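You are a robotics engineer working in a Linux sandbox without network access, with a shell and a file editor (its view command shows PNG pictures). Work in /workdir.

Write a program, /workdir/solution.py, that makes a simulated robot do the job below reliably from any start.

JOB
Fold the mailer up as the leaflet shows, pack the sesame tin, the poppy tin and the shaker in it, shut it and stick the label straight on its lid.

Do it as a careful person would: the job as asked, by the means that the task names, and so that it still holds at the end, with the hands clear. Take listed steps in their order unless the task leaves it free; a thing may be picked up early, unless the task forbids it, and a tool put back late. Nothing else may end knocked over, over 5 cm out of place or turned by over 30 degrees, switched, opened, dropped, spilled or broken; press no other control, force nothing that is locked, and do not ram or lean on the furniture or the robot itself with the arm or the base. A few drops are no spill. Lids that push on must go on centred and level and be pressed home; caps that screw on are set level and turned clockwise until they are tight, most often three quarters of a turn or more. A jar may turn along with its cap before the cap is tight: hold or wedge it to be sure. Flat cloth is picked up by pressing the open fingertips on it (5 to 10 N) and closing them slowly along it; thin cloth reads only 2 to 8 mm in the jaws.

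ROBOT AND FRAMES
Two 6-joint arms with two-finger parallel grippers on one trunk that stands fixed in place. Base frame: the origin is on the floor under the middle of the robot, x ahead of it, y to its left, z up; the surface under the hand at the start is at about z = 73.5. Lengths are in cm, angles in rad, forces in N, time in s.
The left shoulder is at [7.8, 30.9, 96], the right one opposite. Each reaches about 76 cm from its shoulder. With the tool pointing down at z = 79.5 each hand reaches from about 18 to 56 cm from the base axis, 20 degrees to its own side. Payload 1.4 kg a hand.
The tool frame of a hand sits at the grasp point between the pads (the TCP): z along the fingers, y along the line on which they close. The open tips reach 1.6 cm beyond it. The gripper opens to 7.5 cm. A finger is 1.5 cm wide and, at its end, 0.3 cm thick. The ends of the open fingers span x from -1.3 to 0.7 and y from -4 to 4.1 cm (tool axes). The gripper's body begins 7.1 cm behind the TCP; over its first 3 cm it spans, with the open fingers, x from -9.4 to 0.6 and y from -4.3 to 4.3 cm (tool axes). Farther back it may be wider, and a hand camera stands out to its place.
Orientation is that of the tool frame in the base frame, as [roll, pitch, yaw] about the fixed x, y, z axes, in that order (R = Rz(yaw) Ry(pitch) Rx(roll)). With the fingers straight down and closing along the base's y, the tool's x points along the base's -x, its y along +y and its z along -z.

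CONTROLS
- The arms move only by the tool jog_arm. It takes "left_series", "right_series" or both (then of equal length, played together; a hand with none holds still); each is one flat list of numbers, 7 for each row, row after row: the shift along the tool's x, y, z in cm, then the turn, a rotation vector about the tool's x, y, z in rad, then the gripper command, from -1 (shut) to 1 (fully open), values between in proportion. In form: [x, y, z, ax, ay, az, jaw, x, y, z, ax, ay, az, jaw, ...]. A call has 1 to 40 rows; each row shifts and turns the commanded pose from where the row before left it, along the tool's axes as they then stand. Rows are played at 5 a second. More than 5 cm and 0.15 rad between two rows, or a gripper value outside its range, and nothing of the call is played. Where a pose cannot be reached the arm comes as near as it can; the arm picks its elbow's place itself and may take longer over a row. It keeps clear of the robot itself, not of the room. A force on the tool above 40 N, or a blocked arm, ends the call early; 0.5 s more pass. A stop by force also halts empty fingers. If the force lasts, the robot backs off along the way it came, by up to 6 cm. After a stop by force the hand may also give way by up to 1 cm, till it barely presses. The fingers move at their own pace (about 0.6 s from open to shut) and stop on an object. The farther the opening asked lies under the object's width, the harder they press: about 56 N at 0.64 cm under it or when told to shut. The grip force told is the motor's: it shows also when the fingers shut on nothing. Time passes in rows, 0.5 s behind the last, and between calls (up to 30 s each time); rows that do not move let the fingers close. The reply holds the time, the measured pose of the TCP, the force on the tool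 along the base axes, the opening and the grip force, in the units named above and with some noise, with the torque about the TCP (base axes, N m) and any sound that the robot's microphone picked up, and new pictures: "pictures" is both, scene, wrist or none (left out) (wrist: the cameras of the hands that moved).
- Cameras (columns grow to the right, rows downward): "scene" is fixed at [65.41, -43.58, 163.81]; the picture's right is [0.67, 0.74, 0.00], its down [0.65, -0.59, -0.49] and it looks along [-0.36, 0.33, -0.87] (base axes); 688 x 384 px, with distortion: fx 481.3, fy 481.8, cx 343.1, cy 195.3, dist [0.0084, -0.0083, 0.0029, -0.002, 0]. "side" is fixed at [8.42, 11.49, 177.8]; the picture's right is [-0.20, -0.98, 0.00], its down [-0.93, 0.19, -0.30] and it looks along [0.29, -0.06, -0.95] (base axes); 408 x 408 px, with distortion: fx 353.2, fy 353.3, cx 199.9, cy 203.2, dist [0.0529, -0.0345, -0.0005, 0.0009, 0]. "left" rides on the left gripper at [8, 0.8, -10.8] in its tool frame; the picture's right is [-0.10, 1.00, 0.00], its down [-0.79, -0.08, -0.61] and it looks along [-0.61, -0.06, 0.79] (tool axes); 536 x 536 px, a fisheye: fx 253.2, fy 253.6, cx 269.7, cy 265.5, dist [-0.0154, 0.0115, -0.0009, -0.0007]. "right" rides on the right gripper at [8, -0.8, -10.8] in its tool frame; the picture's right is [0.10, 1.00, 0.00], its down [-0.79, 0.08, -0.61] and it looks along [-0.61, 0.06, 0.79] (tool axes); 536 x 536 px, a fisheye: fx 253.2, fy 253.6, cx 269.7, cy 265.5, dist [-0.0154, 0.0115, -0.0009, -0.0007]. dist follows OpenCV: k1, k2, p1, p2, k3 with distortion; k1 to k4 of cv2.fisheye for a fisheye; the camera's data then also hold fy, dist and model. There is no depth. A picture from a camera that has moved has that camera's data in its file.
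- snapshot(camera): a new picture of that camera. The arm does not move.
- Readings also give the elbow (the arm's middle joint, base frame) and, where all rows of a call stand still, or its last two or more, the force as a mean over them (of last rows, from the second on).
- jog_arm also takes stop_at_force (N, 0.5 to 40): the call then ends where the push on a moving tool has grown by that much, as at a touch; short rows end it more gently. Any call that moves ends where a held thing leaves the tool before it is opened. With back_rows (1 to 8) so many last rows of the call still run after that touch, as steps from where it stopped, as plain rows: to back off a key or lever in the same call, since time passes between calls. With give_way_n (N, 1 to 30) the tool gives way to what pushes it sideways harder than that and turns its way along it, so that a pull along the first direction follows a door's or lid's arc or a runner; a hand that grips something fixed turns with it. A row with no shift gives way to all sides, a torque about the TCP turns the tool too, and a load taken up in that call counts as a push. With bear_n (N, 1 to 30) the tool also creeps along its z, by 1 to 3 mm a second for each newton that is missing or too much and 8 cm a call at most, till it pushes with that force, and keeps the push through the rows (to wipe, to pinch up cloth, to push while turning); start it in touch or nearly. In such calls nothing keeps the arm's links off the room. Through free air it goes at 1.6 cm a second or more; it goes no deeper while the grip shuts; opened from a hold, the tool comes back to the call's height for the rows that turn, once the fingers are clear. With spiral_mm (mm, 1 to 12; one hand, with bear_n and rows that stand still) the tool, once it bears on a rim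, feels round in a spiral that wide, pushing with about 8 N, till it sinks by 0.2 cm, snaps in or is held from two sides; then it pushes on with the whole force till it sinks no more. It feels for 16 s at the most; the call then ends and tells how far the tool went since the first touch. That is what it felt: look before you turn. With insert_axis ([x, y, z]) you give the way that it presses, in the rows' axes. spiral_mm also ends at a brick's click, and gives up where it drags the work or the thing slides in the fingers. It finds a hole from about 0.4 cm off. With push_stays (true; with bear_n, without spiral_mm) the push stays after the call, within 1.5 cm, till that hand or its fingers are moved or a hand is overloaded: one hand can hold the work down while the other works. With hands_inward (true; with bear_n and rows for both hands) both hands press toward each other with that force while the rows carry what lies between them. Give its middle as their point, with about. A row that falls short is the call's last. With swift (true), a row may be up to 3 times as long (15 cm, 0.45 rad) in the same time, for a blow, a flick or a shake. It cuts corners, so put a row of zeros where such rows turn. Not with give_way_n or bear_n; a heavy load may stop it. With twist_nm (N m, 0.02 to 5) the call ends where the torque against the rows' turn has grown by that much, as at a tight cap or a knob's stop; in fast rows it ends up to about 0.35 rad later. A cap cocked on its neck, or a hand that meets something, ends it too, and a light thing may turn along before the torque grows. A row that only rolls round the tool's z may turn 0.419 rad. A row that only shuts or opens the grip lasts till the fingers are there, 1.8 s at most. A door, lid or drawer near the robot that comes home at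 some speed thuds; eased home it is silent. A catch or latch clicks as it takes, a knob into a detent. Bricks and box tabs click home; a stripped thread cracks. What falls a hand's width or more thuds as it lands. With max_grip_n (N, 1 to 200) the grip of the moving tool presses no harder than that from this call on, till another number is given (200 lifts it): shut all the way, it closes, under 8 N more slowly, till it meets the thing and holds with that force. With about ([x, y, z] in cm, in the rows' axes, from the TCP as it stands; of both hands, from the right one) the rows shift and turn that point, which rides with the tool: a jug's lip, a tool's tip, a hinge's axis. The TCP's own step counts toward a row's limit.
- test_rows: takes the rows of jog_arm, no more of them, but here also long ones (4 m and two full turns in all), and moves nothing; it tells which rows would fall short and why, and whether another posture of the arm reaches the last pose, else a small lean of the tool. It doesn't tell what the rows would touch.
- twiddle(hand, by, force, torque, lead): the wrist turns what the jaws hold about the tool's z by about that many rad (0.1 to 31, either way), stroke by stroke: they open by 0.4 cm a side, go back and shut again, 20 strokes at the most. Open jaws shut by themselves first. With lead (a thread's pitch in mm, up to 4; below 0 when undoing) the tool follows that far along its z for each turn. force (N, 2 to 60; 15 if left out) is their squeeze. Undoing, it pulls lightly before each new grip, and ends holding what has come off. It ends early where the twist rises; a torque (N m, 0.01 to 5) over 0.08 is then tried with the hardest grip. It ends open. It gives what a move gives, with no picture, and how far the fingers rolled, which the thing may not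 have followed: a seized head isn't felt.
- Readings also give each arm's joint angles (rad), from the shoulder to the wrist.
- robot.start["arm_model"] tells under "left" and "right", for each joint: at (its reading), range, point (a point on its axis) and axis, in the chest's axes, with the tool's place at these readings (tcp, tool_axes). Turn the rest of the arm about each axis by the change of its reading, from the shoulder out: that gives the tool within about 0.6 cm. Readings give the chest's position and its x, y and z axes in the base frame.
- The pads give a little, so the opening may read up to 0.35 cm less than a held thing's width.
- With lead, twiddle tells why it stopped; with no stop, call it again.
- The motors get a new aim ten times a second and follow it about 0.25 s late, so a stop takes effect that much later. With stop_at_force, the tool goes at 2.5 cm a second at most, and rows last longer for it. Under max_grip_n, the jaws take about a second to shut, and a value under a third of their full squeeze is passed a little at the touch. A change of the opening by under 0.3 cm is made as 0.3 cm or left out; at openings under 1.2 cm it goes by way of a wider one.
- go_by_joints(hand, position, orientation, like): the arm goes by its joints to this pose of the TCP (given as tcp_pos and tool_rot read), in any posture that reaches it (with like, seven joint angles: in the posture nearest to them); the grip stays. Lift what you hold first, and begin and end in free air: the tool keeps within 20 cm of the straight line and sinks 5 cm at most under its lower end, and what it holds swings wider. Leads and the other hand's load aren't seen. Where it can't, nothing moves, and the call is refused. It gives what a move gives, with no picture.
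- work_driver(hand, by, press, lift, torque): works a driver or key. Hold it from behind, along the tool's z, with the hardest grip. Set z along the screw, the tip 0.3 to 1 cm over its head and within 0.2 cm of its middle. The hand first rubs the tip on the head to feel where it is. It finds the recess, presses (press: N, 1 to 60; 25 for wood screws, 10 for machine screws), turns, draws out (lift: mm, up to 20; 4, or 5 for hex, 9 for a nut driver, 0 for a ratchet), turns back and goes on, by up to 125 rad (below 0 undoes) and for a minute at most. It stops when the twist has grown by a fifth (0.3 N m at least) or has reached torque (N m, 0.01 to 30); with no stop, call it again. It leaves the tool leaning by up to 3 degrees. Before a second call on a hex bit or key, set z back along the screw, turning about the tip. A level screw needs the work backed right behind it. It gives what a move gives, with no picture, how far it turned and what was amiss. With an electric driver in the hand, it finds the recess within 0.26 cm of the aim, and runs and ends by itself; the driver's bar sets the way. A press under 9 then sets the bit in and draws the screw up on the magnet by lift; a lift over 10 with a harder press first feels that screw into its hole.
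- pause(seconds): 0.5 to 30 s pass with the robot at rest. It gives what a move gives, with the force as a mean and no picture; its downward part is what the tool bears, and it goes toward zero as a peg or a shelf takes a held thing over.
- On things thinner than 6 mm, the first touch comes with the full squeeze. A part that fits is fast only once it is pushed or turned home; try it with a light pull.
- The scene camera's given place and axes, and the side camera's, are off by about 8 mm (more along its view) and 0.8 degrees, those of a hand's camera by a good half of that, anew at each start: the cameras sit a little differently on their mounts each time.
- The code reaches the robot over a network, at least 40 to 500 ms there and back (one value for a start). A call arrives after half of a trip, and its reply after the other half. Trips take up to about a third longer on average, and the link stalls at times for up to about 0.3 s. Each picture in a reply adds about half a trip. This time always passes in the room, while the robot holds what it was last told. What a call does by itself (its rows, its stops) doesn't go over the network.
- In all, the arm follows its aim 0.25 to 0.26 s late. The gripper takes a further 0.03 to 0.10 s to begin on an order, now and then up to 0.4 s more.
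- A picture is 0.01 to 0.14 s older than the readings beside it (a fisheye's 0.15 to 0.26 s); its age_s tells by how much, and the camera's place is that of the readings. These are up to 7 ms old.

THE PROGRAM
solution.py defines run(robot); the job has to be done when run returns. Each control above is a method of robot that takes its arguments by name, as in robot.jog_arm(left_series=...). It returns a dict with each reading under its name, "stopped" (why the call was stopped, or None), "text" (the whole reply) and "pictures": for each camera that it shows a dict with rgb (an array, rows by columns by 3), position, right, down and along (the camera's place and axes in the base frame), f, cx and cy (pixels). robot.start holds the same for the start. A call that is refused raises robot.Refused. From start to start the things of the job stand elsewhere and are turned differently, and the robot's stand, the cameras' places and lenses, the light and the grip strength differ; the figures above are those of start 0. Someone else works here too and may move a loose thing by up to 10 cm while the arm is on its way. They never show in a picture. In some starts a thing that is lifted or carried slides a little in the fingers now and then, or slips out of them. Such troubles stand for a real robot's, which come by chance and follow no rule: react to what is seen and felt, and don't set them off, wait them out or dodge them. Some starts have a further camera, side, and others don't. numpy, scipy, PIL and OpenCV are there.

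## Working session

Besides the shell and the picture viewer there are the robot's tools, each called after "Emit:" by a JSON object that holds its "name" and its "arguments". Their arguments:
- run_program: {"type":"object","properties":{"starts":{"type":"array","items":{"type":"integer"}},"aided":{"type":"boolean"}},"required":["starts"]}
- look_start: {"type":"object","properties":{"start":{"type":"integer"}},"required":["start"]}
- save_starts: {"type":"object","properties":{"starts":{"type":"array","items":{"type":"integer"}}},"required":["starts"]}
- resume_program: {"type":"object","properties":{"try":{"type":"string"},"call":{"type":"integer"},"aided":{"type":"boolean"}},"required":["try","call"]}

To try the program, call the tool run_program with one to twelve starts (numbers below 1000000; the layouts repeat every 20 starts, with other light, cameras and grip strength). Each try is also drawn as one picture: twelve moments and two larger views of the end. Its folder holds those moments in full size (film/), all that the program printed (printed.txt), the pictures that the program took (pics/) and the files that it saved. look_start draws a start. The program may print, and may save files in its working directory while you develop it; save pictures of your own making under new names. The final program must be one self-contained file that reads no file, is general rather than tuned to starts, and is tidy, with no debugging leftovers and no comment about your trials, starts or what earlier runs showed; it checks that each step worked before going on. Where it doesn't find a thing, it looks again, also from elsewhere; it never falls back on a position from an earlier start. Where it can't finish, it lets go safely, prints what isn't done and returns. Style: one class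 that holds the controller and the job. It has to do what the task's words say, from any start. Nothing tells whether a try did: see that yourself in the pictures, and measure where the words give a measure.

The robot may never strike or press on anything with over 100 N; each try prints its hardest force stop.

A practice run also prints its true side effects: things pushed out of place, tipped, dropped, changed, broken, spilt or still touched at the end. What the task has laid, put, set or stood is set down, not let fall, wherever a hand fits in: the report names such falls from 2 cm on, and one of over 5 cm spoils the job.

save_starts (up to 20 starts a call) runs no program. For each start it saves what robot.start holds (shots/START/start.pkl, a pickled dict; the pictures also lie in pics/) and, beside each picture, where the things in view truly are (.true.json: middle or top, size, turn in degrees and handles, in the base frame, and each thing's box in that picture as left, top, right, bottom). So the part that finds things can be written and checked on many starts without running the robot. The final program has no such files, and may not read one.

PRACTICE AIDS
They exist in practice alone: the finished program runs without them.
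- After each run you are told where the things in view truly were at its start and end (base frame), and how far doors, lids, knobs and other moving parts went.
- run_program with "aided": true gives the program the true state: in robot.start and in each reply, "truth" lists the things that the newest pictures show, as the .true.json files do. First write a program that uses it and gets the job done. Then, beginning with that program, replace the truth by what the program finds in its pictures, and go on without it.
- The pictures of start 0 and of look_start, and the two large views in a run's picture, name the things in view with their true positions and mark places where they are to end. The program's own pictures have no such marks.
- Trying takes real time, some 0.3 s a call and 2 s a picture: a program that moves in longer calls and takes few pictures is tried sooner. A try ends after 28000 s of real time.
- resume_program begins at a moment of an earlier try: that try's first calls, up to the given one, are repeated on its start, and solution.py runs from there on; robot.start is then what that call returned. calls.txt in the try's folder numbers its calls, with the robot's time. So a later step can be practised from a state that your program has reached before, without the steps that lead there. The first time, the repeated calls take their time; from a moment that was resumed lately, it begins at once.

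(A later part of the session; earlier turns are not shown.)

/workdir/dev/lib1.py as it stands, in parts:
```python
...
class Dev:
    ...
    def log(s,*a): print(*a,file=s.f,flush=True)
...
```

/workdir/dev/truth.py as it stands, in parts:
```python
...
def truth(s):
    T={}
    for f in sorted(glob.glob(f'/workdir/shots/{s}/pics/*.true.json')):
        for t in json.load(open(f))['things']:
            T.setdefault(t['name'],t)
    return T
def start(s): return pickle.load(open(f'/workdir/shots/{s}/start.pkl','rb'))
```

```bash
cd /workdir/dev; for f in dry cam truth fitflat ba kc pv2; do echo "#### $f"; cat $f.py; done
```

```text
#### dry
"""dry run of ../solution.py with a perfect robot: checks limits, table / plate / hand-hand clearance"""
import sys,os,pickle,importlib.util,numpy as np
from scipy.spatial import cKDTree
from lib1 import *
from truth import start,truth
def cyl(c,ax,r,h,n=12,m=3):
    ax=np.array(ax,float);a=np.cross(ax,[.3,.5,.8]);a/=np.linalg.norm(a);b=np.cross(ax,a)
    return np.array([np.array(c)+r*(np.cos(t)*a+np.sin(t)*b)+z*ax for t in np.linspace(0,6.283,n,endpoint=False) for z in np.linspace(-h,h,m)])
def box(lo,hi,n=4): return np.stack(np.meshgrid(*[np.linspace(a,b,n) for a,b in zip(lo,hi)]),-1).reshape(-1,3)
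def parts(h,T,w):
    f=[]
    for z in np.linspace(1.6,-5,12):
        x0=np.interp(-z,[-1.6,1,2.8,3.3,5],[-.4,-3,-6,-8.5,-8.5]);t=.15+.32*(1.6-z)
        f+=[(x,sg*y,z) for x in np.linspace(x0,.6,5) for y in(w/2,min(w/2+t,6)) for sg in(1,-1)]
    q,_=ik(h,T);s=SIGN[h];R1=rot([0,0,-s*q[0]]);R2=R1@rot([0,q[1],0]);R3=R2@rot([0,q[2]-np.pi/2,0]);R4=R3@rot([0,q[3],0])
    P2=np.array([6,30*s,96])+R1@[2,0,0]+R2@[0,0,26.4];P3=P2+R3@[24.5,0,6];W=P3+R4@[7.4,0,0]
    return dict(finger=apply(T,f),body=apply(T,np.r_[box([-9.5,-4.3,-10],[.6,4.3,-6.8]),cyl([-4.4,0,-12],Z,2.9,3)]),cam=apply(T,box([6.5,-1.8+.8*s,-14.2],[10.1,1.8+.8*s,-10.6],3)),
        wrist=np.r_[cyl(W+R4@[0,0,4],R4[:,2],3.2,3.5),cyl(P3,R4[:,1],3.2,3.5),cyl((P2+P3)/2,(P3-P2)/25.2,3,12.6,m=8)])
class Fake:
    class Refused(Exception): pass
    def __init__(s,n,at=None):
        s.start=at or start(n);s.start.setdefault('truth',list(truth(n).values()));s.r=dict(s.start);s.n=0;s.hist=[]
        s.T={h:pose(s.r[h+'_tcp_pos'],Rot.from_euler('xyz',s.r[h+'_tool_rot']).as_matrix()) for h in HANDS};s.r.update(text='',stopped=None)
    def jog_arm(s,swift=False,**k):
        rows={h:np.reshape(k[h+'_series'],(-1,7)) for h in HANDS if h+'_series' in k};n=len(next(iter(rows.values())));s.n+=1
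        for i in range(n):
            for h in rows:
                r=rows[h][i];assert np.linalg.norm(r[:3])<=5*(3 if swift else 1) and np.linalg.norm(r[3:6])<=.15*(3 if swift else 1),r
                s.T[h]=s.T[h]@pose(r[:3],rot(r[3:6]));s.r[h+'_width']=(r[6]+1)*3.75
                s.r[h+'_tcp_pos']=s.T[h][:3,3];s.r[h+'_tool_rot']=Rot.from_matrix(s.T[h][:3,:3]).as_euler('xyz')
        s.r['time']+=n*.2+.7;return dict(s.r)
    def snapshot(s,camera): s.n+=1;return dict(s.r)
    def pause(s,seconds): s.n+=1;return dict(s.r)
def check(now,P):
    w={}
    def note(k,v): w[k]=min(w.get(k,99),v)
    cur=dict(now)
    for row in P[::2]+P[-1:]:
        cur.update(row);G={h:parts(h,cur[h]['C'],cur[h]['w']) for h in HANDS}
        for h in row:
            for k,p in G[h].items():
                if k!='finger': note(h[0]+k+'-table',parts(h,cur[h]['T'],cur[h]['w'])[k][:,2].min()-73.5)
                note(h[0]+k+'-plate',np.linalg.norm(np.maximum(0,np.c_[p[:,0]-16.2,p[:,2]-86.5,79-p[:,2]]),axis=1).min())
                if k!='cam': note(h[0]+k+'-mast',np.linalg.norm(np.maximum(0,np.c_[p[:,0]-13.1,abs(p[:,1])-8]),axis=1).min())
        for a,p in G[L].items():
            t=cKDTree(p)
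            for b,q in G[RT].items(): note(a+'-'+b,t.query(q)[0].min())
    return ' '.join(f'{k}:{v:.1f}' for k,v in w.items() if v<1.3)
if __name__=='__main__':
    sp=importlib.util.spec_from_file_location('sol','/workdir/solution.py');m=importlib.util.module_from_spec(sp);sp.loader.exec_module(m)
    os.makedirs('/tmp/dry',exist_ok=True);os.chdir('/tmp/dry')
    rows=m.Dev.rows;play=m.Dev.play
    def r2(s):
        P=rows(s);sv=dict(s.q),dict(s.drag);s.worst=(9,);C=lambda row:{h:dict(b,C=s.command(h,b)) for h,b in row.items()}
        s.warn=check(C(s.now),[C(r) for r in P]);s.q,s.drag=sv;return P
    def p2(s,tag='',*a,**k):
        r=play(s,tag,*a,**k)
        if s.warn: print(s.n,tag,s.warn)
        return r
    m.Dev.rows=r2;m.Dev.play=p2;true=m.Dev.true;m.Dev.true=lambda s,h:s.now[h]['T'] if hasattr(s,'now') else true(s,h)
    m.Dev.reframe=lambda s:None;tr=m.Dev.tr;m.Dev.tr=lambda s,n:dict(now=45) if n.startswith('mailer ') else tr(s,n)
    f=Fake(int(sys.argv[1]) if len(sys.argv)>1 else 16);m.run(f);print('calls',f.n,'time',round(f.r['time']));os.system('grep LIMIT log.txt')
#### cam
import numpy as np, json, cv2
from PIL import Image
from scipy.spatial.transform import Rotation as Rot
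def loadpic(f):
    d=json.load(open(f.replace('.png','.json')))
    d={k:(np.array(v) if isinstance(v,list) else v) for k,v in d.items()}
    d['rgb']=np.array(Image.open(f).convert('RGB')); return d
class Cam:
    def __init__(s,d):
        s.d=d; s.p=np.array(d['position'],float); s.R=Rot.from_matrix(np.c_[d['right'],d['down'],d['along']]).as_matrix(); s.rgb=d['rgb']
        s.f=np.array([d['f'],d.get('fy',d['f'])]); s.c=np.array([d['cx'],d['cy']]); s.k=np.array(d['dist']); s.fish=d['model']=='fisheye'
    def proj(s,P,p=None,R=None):
        q=(np.asarray(P,float)-(s.p if p is None else p))@(s.R if R is None else R)
        k=s.k
        if s.fish:
            r=np.hypot(q[...,0],q[...,1])+1e-12; t=np.arctan2(r,q[...,2]); t2=t*t
            g=t*(1+t2*(k[0]+t2*(k[1]+t2*(k[2]+t2*k[3]))))/r
            return q[...,:2]*g[...,None]*s.f+s.c
        x=q[...,0]/q[...,2];y=q[...,1]/q[...,2];r2=x*x+y*y;g=1+r2*(k[0]+r2*(k[1]+r2*k[4]))
        return np.stack([x*g+2*k[2]*x*y+k[3]*(r2+2*x*x),y*g+k[2]*(r2+2*y*y)+2*k[3]*x*y],-1)*s.f+s.c
    def ray(s,px):
        m=(np.asarray(px,float)-s.c)/s.f;k=s.k
        if s.fish:
            r=np.hypot(m[...,0],m[...,1])+1e-12;t=r.copy()
            for _ in range(8):
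                t2=t*t;t=r/(1+t2*(k[0]+t2*(k[1]+t2*(k[2]+t2*k[3]))))
            q=np.concatenate([m*(np.sin(t)/r)[...,None],np.cos(t)[...,None]],-1)
        else:
            u=cv2.undistortPoints(m.reshape(-1,1,2),np.eye(3),k).reshape(m.shape);q=np.concatenate([u,np.ones(u.shape[:-1]+(1,))],-1)
        return q@s.R.T
    def hit(s,px,z):
        d=s.ray(px); return s.p+d*((z-s.p[2])/d[...,2])[...,None]
#### truth
import json,glob,pickle,numpy as np
def truth(s):
    T={}
    for f in sorted(glob.glob(f'/workdir/shots/{s}/pics/*.true.json')):
        for t in json.load(open(f))['things']:
            T.setdefault(t['name'],t)
    return T
def start(s): return pickle.load(open(f'/workdir/shots/{s}/start.pkl','rb'))
#### fitflat
from cam import *
from scipy.optimize import least_squares
from scipy.ndimage import map_coordinates, gaussian_filter
Z=73.78
# half outline: (u,v) segments with the card on the left when v>0 walking...
SEG=[((-11.4,1.6),(-11.4,10.0)),((-11.2,10.9),(-11.2,13.0)),((-11.05,13.7),(-9.95,15.5)),((-9.4,15.8),(-6.6,15.8)),
((-5.4,17.6),(-5.2,22.6)),((-1.6,23.0),(1.6,23.0)),((5.2,22.6),(5.4,17.6)),((6.6,15.8),(9.4,15.8)),((9.95,15.5),(11.05,13.7)),
((17.8,14.7),(19.8,14.7)),((20.25,14.3),(21.6,10.3)),((22.9,9.3),(25.6,9.2)),((27.7,7.0),(27.7,0.0)),
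((-3.9,10.05),(-2.1,10.05)),((2.1,10.05),(3.9,10.05)),((-2.1,10.55),(-3.9,10.55)),((3.9,10.55),(2.1,10.55))]
def samples(SEG,step=0.4):
    P=[];N=[];I=[];T=[]
    for i,(a,b) in enumerate(SEG):
        a=np.array(a);b=np.array(b);L=np.linalg.norm(b-a);d=(b-a)/L;n=np.array([-d[1],d[0]])
        for t in np.linspace(0,1,int(L/step)+2):
            for s in(1,-1): P.append([*(a+t*(b-a))*[1,s],0]);N.append([*n*[1,s],0]);I.append(i);T.append(t)
    return map(np.array,(P,N,I,T))
def pink(rgb):
    f=gaussian_filter(rgb.astype('f4'),(0.6,0.6,0)); return (f[...,0]-0.5*f[...,1]-0.5*f[...,2]), f.mean(2)
def edges(c,p,R,P,N,w,img):
    g,lum=img
    a=c.proj(P,p,R);T=np.c_[-N[:,1],N[:,0],N[:,2]];t=c.proj(P+0.05*T,p,R)-a;t/=np.linalg.norm(t,axis=1)[:,None]
    n=np.c_[-t[:,1],t[:,0]];n*=np.sign(np.sum(n*(c.proj(P+0.05*N,p,R)-a),1))[:,None]
    s=np.arange(-w-2,w+2.01,0.5);X=a[:,None]+s[None,:,None]*n[:,None]
    v=map_coordinates(g,[X[...,1],X[...,0]],order=1,cval=0);l=map_coordinates(lum,[X[...,1],X[...,0]],order=1,cval=0)
    d=v[:,:-6]-v[:,6:]; k=np.argmax(d,1);r=np.arange(len(k));kk=np.clip(k,1,d.shape[1]-2)
    y0,y1,y2=d[r,kk-1],d[r,kk],d[r,kk+1];off=s[kk+3]+0.5*np.clip(0.5*(y0-y2)/(y0-2*y1+y2-1e-9),-1,1)
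    ok=(k==kk)&(y1>0.25*l[r,kk])&(l[r,kk+6]>0.55*l[r,kk])&(l[r,kk]>30)
    return a+off[:,None]*n,n,ok
def fit(c,p,R,P,N,ws=(30,20,12,6,3,2)):
    img=pink(c.rgb)
    for w in ws:
        Q=P.copy(); Q[:,2]-=0.28*(np.sum((p-P)*N,1)>0)*SIDE
        m,n,ok=edges(c,p,R,Q,N,w,img)
        def res(x): return np.sum((c.proj(Q[ok],p+x[:3],Rot.from_rotvec(x[3:]/30).as_matrix()@R)-m[ok])*n[ok],1)
        x=least_squares(lambda x:np.r_[res(x),x*(0.02*w)],np.zeros(6),loss='cauchy',f_scale=w/5).x
        r=res(x);p=p+x[:3];R=Rot.from_rotvec(x[3:]/30).as_matrix()@R
    return p,R,m,n,ok,r,Q
SIDE=0.5
def frame(log):
    c=[t for t in log[0][3]['truth'] if t['name']=='mailer'][0]
    loc={'mailer left inner wall':(0,20.16),'mailer right inner wall':(0,-20.16),'mailer lid':(16.95,0),'mailer left wall top':(0,16.97),'mailer right wall top':(0,-16.97),'mailer left outer wall':(0,13.75),'mailer right outer wall':(0,-13.75),'mailer front wall':(-8.54,0),'mailer back wall':(8.55,0),'mailer':(0,0)}
    T={t['name']:t for l in log for t in l[3]['truth']}
    A=np.array([complex(*loc[k]) for k in loc if k in T]);B=np.array([complex(*T[k]['centre'][:2]) for k in loc if k in T])
    a=np.angle(np.sum((B-B.mean())*np.conj(A-A.mean())));o=B.mean()-A.mean()*np.exp(1j*a)
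    return np.array([o.real,o.imag,Z]),Rot.from_euler('z',a).as_matrix()
if __name__=='__main__':
    import pickle
    np.set_printoptions(precision=2,suppress=True,linewidth=200)
    P,N,I,T=samples(SEG); out=[]
    for s in(5,16):
        st,log=pickle.load(open(f'/workdir/runs/003_start{s}/cal.pkl','rb'));o,B=frame(log)
        for h,pc,Rc,r in log:
            if h not in r['pictures']: continue
            c=Cam(r['pictures'][h]);p,R,m,n,ok,res,Q=fit(c,B.T@(c.p-o),B.T@c.R,P,N)
            Rt=Rot.from_euler('xyz',r[h+'_tool_rot']).as_matrix();pt=np.array(r[h+'_tcp_pos'])
            dR=B@R@c.R.T; ptrue=o+B@p+dR@(pt-c.p)
            if s==16: print(s,h[0],ok.sum(),'%.2f'%np.median(abs(res)),'dtcp',ptrue-pt,'drot',np.degrees(Rot.from_matrix(dR).as_rotvec()),'tool',np.degrees(Rt.T@Rot.from_matrix(dR).as_rotvec()))
            c.rgb=None;c.d=None
            out.append(dict(s=s,h=h,c=c,p=p,R=R,m=m,n=n,ok=ok,o=o,B=B,q=np.array(r[h+'_joint angles'])[[0,1,3,4,5,6]],pt=pt,Rt=Rt,res=np.median(abs(res)),F=r.get(h+'_mean force')))
    pickle.dump(out,open('flat.pkl','wb'))
#### ba
from fitflat import *
from kin import *
import pickle
np.set_printoptions(precision=2,suppress=True,linewidth=200)
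D=[d for d in pickle.load(open('flat.pkl','rb')) if d['ok'].sum()>100 and d['res']<0.35]
P,N,I,T=samples(SEG)
# alternate: outline offsets (2 per segment + side-face term) and poses; solved jointly by Gauss-Newton
ns=len(SEG);x=np.zeros(2*ns+2)
def pts(d,x,p):
    Q=P+N*(x[2*I]*(1-T)+x[2*I+1]*T)[:,None]; Q[:,2]-=(0.14+x[-2])*(np.sum((p-P)*N,1)>0); return Q
def res(d,x,y):
    p=d['p']+y[:3];ok=d['ok'];return np.sum((d['c'].proj(pts(d,x,d['p'])[ok],p,rv(y[3:]/30)@d['R'])-d['m'][ok])*d['n'][ok],1)+x[-1]
for it in range(4):
    n=len(x);H=np.zeros((n+6*len(D),)*2);g=np.zeros(len(H));allr=[]
    for k,d in enumerate(D):
        r=res(d,x,np.zeros(6));Jm=np.array([(res(d,x+e*1e-3,np.zeros(6))-r)/1e-3 for e in np.eye(n)]+[(res(d,x,e*1e-3)-r)/1e-3 for e in np.eye(6)]).T
        w=1/(1+(r/0.3)**2);ix=np.r_[np.arange(n),n+6*k+np.arange(6)];H[np.ix_(ix,ix)]+=Jm.T@(w[:,None]*Jm);g[ix]+=Jm.T@(w*r);allr+=list(r)
    pr=np.ones(n)*1.;pr[[0,1,10,11]]=1e5
    H[:n,:n]+=np.diag(pr);g[:n]+=pr*x
    s=-np.linalg.solve(H,g);x+=s[:n]
    for k,d in enumerate(D): y=s[n+6*k:n+6*k+6];d['p']=d['p']+y[:3];d['R']=rv(y[3:]/30)@d['R']
    print(np.median(np.abs(allr)))
for i,(a,b) in enumerate(SEG):
    n=N[I==i][0][:2];print(np.array(a)+n*x[2*i],np.array(b)+n*x[2*i+1])
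print(x[-2:])
pickle.dump(D,open('flat2.pkl','wb'))
#### kc
from cam import *
from kin import *
from truth import start
from scipy.optimize import least_squares
import pickle
np.set_printoptions(precision=2,suppress=True,linewidth=200)
D=pickle.load(open('flat2.pkl','rb'))
def grav(k,q):
    p,R,P,A=k.fk(q,True)
    ms=[(1,(P[1]+P[2])/2,1.24),(2,(P[2]+P[3])/2,0.85),(3,P[4],0.46),(4,P[5],0.35),(5,p+R@[-4.4,0,-9],0.6)]
    return np.array([sum(np.cross(c-P[j],[0,0,-9.81*m])@A[j]/100 for i,c,m in ms if i>=j) for j in range(6)])
for s in(5,16):
  for h in('right','left'):
    k=Kin(start(s),h);E=[d for d in D if d['s']==s and d['h']==h]
    for d in E: d['g']=grav(k,d['q']);d['f0']=k.fk(d['q'])
    def res(x,mode):
        o=[]
        for d in E:
            dq=x[:6].copy()
            if mode>0: dq[1:]+=x[12:17]*d['g'][1:]
            if mode>1: dq[4:]+=x[17:19]*np.tanh(d['g'][4:]/0.02)
            p,R=k.fk(d['q']+np.radians(dq));p0,R0=d['f0'];c=d['c']
            pc=p+R@(R0.T@(c.p-p0)+x[6:9]);Rc=R@rv(np.radians(x[9:12]))@R0.T@c.R
            Rm=d['B']@d['R'];pm=d['o']+d['B']@d['p'];t=c.R.T@(p0-c.p)
            o.append(np.r_[pc+Rc@t-pm-Rm@t,np.degrees(R0.T@Rot.from_matrix(Rc@Rm.T).as_rotvec())*0.3])
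        return np.array(o)
    for mode in(0,1,2):
        x=least_squares(lambda x:np.r_[res(x,mode).ravel(),x*0.005,x[6:12]*0.1],np.zeros(19),loss='soft_l1',f_scale=0.2).x
        print(s,h,mode,len(E),'rms',res(x,mode).std(0)/[1,1,1,.3,.3,.3],'dq',x[:6],'cam',x[6:12],'g',x[12:])
#### pv2
"""pv2.py run cam:idx ... : one row of pictures"""
import sys,glob,os,cv2,numpy as np
d=glob.glob(f'/workdir/runs/{sys.argv[1]}*')[0] if sys.argv[1]!='-' else max(glob.glob('/workdir/runs/*'),key=os.path.getmtime);ims=[];S=int(os.environ.get('S',440))
for a in sys.argv[2:]:
    cam,i=a.split(':');f=sorted(glob.glob(d+'/film/*.png') if cam=='film' else glob.glob(d+f'/pics/*{cam}.png'))[int(i)];im=cv2.imread(f)
    if cam=='scene': im=im[10:290,240:520]
    im=cv2.resize(im,(S,S),interpolation=cv2.INTER_CUBIC);cv2.putText(im,os.path.basename(f)[:3],(5,20),0,.6,(0,255,255),2);ims.append(im)
n=min(3,len(ims));ims+=[ims[0]*0]*(-len(ims)%n)
cv2.imwrite('/workdir/dev/v.png',np.vstack([np.hstack(ims[i:i+n]) for i in range(0,len(ims),n)]))
```

View /workdir/start0/pics/000_scene.png

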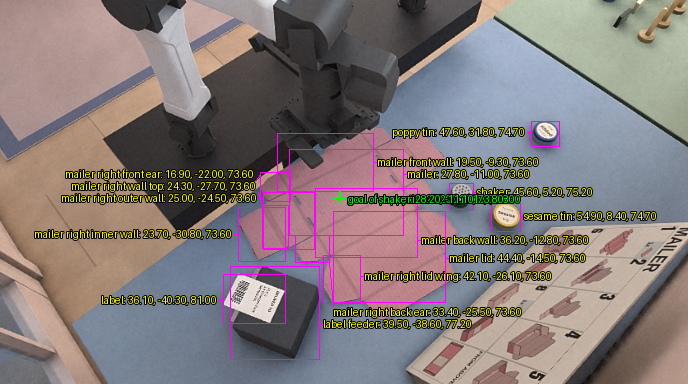

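```bash
cd /workdir/dev; python3 -c "
import cv2,numpy as np
ims=[cv2.resize(cv2.imread(f'../shots/{s}/pics/000_scene.png')[20:384,130:688],(372,243),interpolation=cv2.INTER_AREA) for s in range(20)]
for s,i in enumerate(ims): cv2.putText(i,str(s),(5,20),0,.7,(0,255,255),2)
cv2.imwrite('v.png',np.vstack([np.hstack(ims[i:i+4]) for i in range(0,20,4)]))"; ls ../shots/0 ../shots/0/pics; cat ../shots/0/pics/000_scene.true.json | head -c 1500
```

```text
../shots/0:
pics
start.pkl

../shots/0/pics:
000_left.json
000_left.png
000_left.true.json
000_right.json
000_right.png
000_right.true.json
000_scene.json
000_scene.png
000_scene.true.json
000_side.json
000_side.png
000_side.true.json
{"time_s": 0.0, "things": [{"name": "mailer", "centre": [27.8, -11.0, 73.6], "size": [21.6, 11.3, 0.3], "yaw": -102.0, "tilt": 0, "foot_top_z": [73.5, 73.8], "box": [289, 149, 403, 235]}, {"name": "sesame tin", "centre": [54.9, 8.4, 74.7], "size": [5.4, 5.4, 2.4], "yaw": 28.0, "tilt": 0, "foot_top_z": [73.5, 75.9], "box": [491, 203, 520, 231]}, {"name": "mailer inside", "top": [28.2, -11.1, 73.8], "size": [17.2, 8.6], "yaw": -102.0}, {"name": "poppy tin", "centre": [47.6, 31.8, 74.7], "size": [5.4, 5.4, 2.4], "yaw": 169.0, "tilt": 0, "foot_top_z": [73.5, 75.9], "box": [531, 121, 559, 146]}, {"name": "shaker", "centre": [45.6, 5.2, 75.2], "size": [4.4, 4.4, 3.4], "yaw": -57.0, "tilt": 0, "foot_top_z": [73.5, 76.9], "box": [449, 183, 473, 209]}, {"name": "label", "centre": [36.1, -40.3, 81.0], "size": [6.0, 9.0, 0.0], "yaw": -63.0, "tilt": 0, "foot_top_z": [80.9, 81.1], "box": [223, 274, 285, 323]}, {"name": "mailer right outer wall", "centre": [25.0, -24.5, 73.6], "moves": "turns", "axis": [-0.98, 0.21, 0.0], "pivot": [25.6, -21.6, 73.6], "now": 0.0, "shut_open": [90.0, 0.0], "box": [263, 192, 314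, 249]}, {"name": "mailer right back ear", "centre": [33.4, -25.5, 73.6], "handles": [[32.6, -27.3, 73.6]], "moves": "turns", "axis": [-0.98, 0.21, 0.0], "pivot": [34.1, -23.1, 73.6], "now": 0.0, "shut_open": [90.0, 0.0], "box": [295, 235, 329, 262]}, {"name": "mailer right wall top", "centre": [24.3, -27.7, 73.6], "moves": "turns", "axis": [-0.98, 0.21, 0.0], "pivot": [24.4, -27.3, 7
```

View /workdir/dev/v.png

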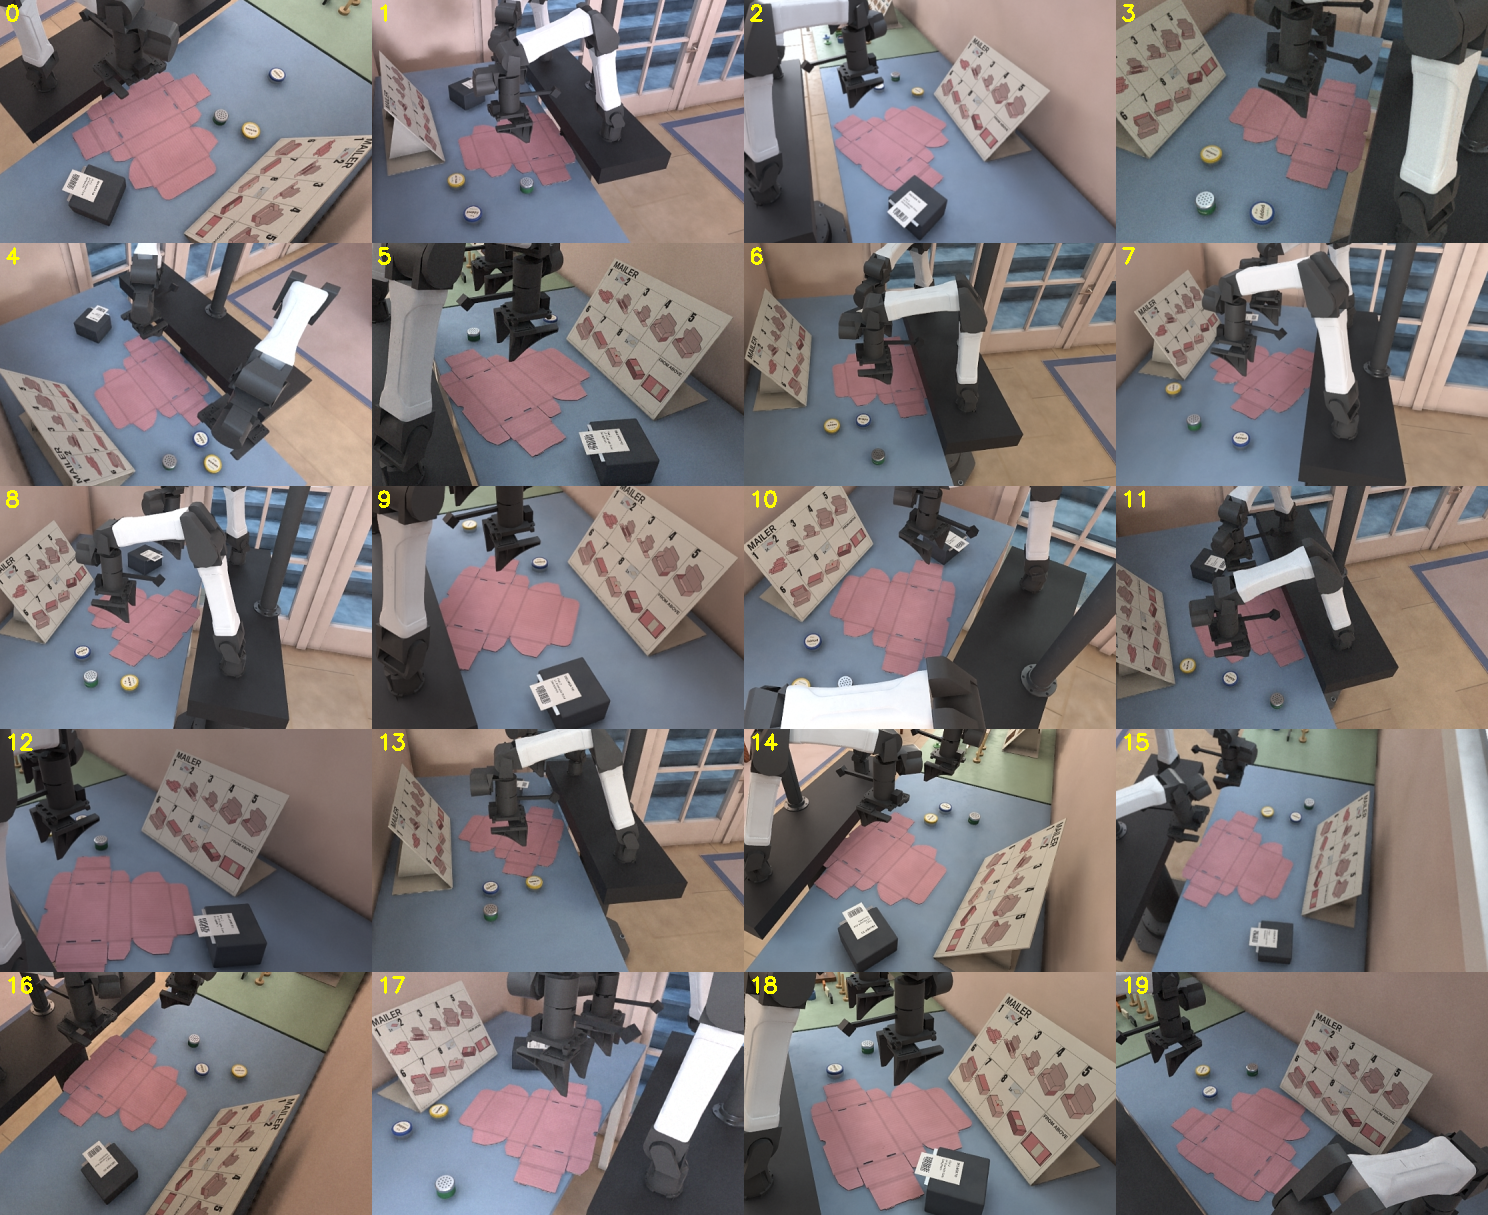

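```bash
cd /workdir/dev; python3 -c "
from truth import *
import collections
S=collections.defaultdict(set)
for s in range(20):
    T=truth(s)
    for k,t in T.items():
        if 'size' in t: S[k].add((tuple(t['size']),tuple(t.get('foot_top_z',())),t.get('tilt')))
    print(s,*[(k[:7],T[k]['centre'][:2],T[k]['yaw']+90) for k in('mailer','leaflet','label feeder') if k in T],[T[k]['centre'][:2] for k in('sesame tin','poppy tin','shaker') if k in T])
for k in S: print(k,S[k])
print(truth(0)['leaflet'])
" | tr -d "'" ; python3 -c "
import pickle,glob
for r in ('039','045','046','048','050','054','056','059'):
    K=pickle.load(open(glob.glob(f'../runs/{r}*/keep.pkl')[0],'rb'));print(r,[(n,t,''.join(c[0] for c in x['pictures'])) for n,t,x,_ in K if x['pictures']])
" | tr -d "' "; S=400 python3 pv2.py 046 left:-1 right:-1 scene:-1 left:0 right:0 left:1
```

```text
0 (mailer, [27.8, -11.0], -12.0) (label f, [39.5, -38.6], 27.0) [[54.9, 8.4], [47.6, 31.8], [45.6, 5.2]]
1 (mailer, [25.5, 11.0], 0.0) [[57.1, 25.4], [54.5, 40.0], [36.0, 33.9]]
2 (mailer, [41.1, -12.2], 29.0) [[65.4, 16.0], [49.6, 25.2], [59.8, 31.5]]
3 (mailer, [28.7, -6.7], 1.0) [[53.0, 17.8], [34.6, 28.9], [47.1, 31.3]]
4 (mailer, [26.8, 7.2], 0.0) [[35.5, 43.1], [33.3, 35.1], [46.5, 34.9]]
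5 (mailer, [32.3, -1.8], 13.0) [[45.0, 27.4], [63.5, 28.3], [34.2, 27.5]]
6 (mailer, [22.5, 0.3], 3.0) [[51.1, 24.9], [40.0, 24.0], [36.5, 38.8]]
7 (mailer, [28.1, -4.4], -24.0) [[63.5, 10.9], [34.5, 29.2], [50.5, 25.3]]
8 (mailer, [32.3, 1.7], -20.0) [[34.6, 33.0], [53.1, 24.3], [46.4, 34.4]]
9 (mailer, [29.0, -1.5], -37.0) [[36.8, 38.8], [51.8, 8.1], [46.5, 31.3]]
10 (mailer, [35.1, -11.0], 14.0) (label f, [39.1, -41.6], -15.0) [[51.0, 29.3], [57.1, 15.7], [40.4, 22.3]]
11 (mailer, [24.5, 4.5], 10.0) [[56.9, 20.2], [43.6, 28.6], [30.5, 40.1]]
12 (mailer, [32.6, -5.9], -34.0) [[39.4, 32.4], [51.9, 33.0], [50.1, 16.4]]
13 (mailer, [30.4, 0.3], -22.0) [[33.9, 27.6], [48.3, 28.4], [49.1, 38.8]]
14 (mailer, [24.1, 1.3], -12.0) [[39.5, 25.3], [42.7, 34.9], [55.3, 33.0]]
15 (mailer, [35.4, 6.1], -12.0) [[48.6, 30.6], [61.1, 30.6], [65.7, 39.2]]
16 (mailer, [28.3, -1.7], 1.0) [[66.3, 25.2], [54.9, 18.0], [45.6, 27.9]]
17 (mailer, [35.2, 12.8], 11.0) [[66.7, 27.2], [70.3, 38.1], [47.2, 46.8]]
18 (mailer, [31.3, -11.3], 5.0) [[52.9, 13.5], [29.3, 16.6], [42.8, 26.6]]
19 (mailer, [37.5, 8.9], 14.0) (label f, [55.7, -16.9], 10.0) [[49.0, 44.3], [44.7, 33.3], [63.6, 32.8]]
mailer {((21.6, 11.3, 0.3), (73.5, 73.8), 0)}
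sesame tin {((5.4, 5.4, 2.4), (73.5, 75.9), 0)}
mailer inside {((17.2, 8.6), (), None)}
poppy tin {((5.4, 5.4, 2.4), (73.5, 75.9), 0)}
shaker {((4.4, 4.4, 3.4), (73.5, 76.9), 0)}
label {((6.0, 9.0, 0.0), (80.9, 81.1), 0)}
label feeder {((12.0, 11.8, 7.5), (73.5, 81.0), 0)}
039[(9,,s),(33,free,s),(34,pushed,s),(36,over,s),(38,roll,sr),(42,free,s),(53,up3,s),(55,,s),(60,up3,s),(62,,s),(65,holdback,sr),(66,upright,sl),(67,over,srl),(68,half,sl),(71,squeeze,sl),(72,open,sl)]
045[(46,free,s),(52,holdback,sr),(53,upright,sl),(58,open,sl),(59,swap,s)]
046[(51,move,s),(53,holdback,sr),(54,upright,sl),(58,open,sl),(59,swap,s),(60,upright,sr),(64,open,sr),(65,free,srl)]
048[(67,carry,sl),(69,out,s),(71,carry,sl),(73,out,s),(75,carry,sl),(77,out,s),(79,wings,srl),(80,flap,sr),(81,free,srl),(82,,s)]
050[(79,hold,s),(80,sweep,s),(81,sweep,s),(82,wing,sl),(83,go,s),(84,sweep,s),(85,sweep,s),(86,wing,sr),(88,flap,sr),(89,free,srl),(90,,s)]
054[(88,twist,s),(89,flap,s),(90,flap,sr),(91,lid,srl),(92,free,sl),(93,half,srl),(94,flapin,sr),(95,enter,srl),(96,in,srl),(97,shut,srl),(98,free,srl)]
056[(94,straddle,srl),(95,push,srl),(96,enter,sr),(97,in,srl),(98,shut,sr),(99,free,srl)]
059[(101,turn,srl),(102,at,srl),(103,pinch,sr),(104,carry,sr),(105,,l),(106,touch,sr),(107,lay,sr),(108,press,sl),(109,open,sr),(110,pull,sr),(111,free,srl)]Traceback (most recent call last):
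  File "<string>", line 11, in <module>
    print(truth(0)['leaflet'])
          ~~~~~~~~^^^^^^^^^^^
KeyError: 'leaflet'
```

View /workdir/dev/v.png

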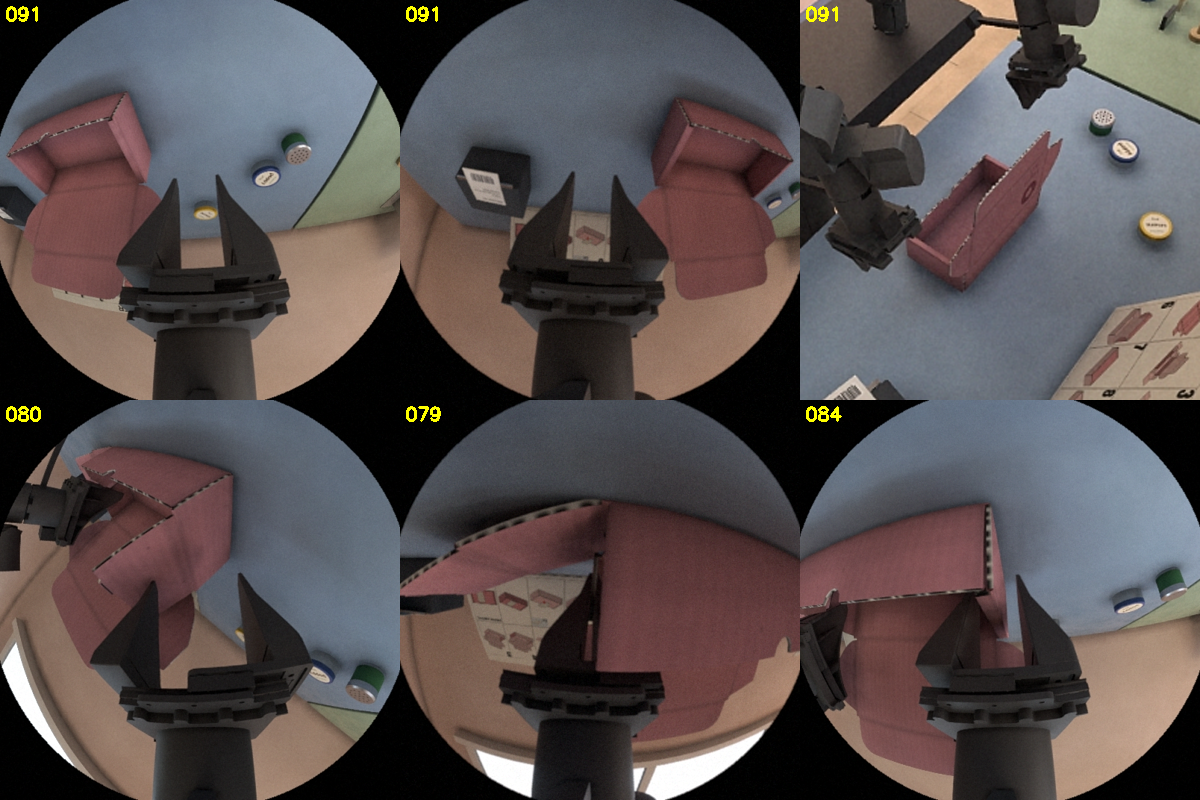

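```bash
cd /workdir/dev; cat > c1.py <<'E'
from cam import *
from truth import *
np.set_printoptions(precision=2,suppress=True,linewidth=200)
H=[];A=[]
for s in range(20):
    st=start(s)
    for c in('left','right','scene'):
        f=cv2.GaussianBlur(st['pictures'][c]['rgb'].astype('f4'),(0,0),1)+4;l=np.log(f);a=l[...,0]-l[...,1];b=l[...,2]-l[...,1];ok=f.max(2)>45
        t=ok&(b-a>.25);k=ok&(a>.3)&(b>-.12)
        m=lambda k:[np.median(a[k]),np.median(b[k]),np.median(f[k].max(1))] if k.sum()>500 else [np.nan]*3
        A.append(m(t)+m(k))
        if c=='right':
            h=np.histogram2d(b[ok],a[ok],200,[[-.6,.6],[-.4,.8]])[0];h=cv2.applyColorMap((np.log1p(h)*28).clip(0,255).astype('u1'),cv2.COLORMAP_TURBO);h[100]=90;h[:,67]=90;H.append(h)
A=np.array(A);print(np.nanpercentile(A,[0,10,50,90,100],axis=0));print(np.nanpercentile(A[:,3:5]-A[:,:2],[0,10,50,90,100],axis=0))
cv2.imwrite('v.png',np.vstack([np.hstack(H[i:i+5]) for i in range(0,10,5)]))
E
python3 c1.py
```

```text
[[ -0.17   0.12 117.22   0.3   -0.02 125.21]
 [ -0.15   0.12 132.53   0.31   0.02 148.56]
 [ -0.14   0.14 153.05   0.33   0.05 181.22]
 [ -0.11   0.16 185.35   0.37   0.08 205.11]
 [ -0.1    0.18 195.96   0.41   0.12 222.47]]
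[[ 0.43 -0.13]
 [ 0.44 -0.11]
 [ 0.46 -0.08]
 [ 0.48 -0.07]
 [ 0.51 -0.05]]
```

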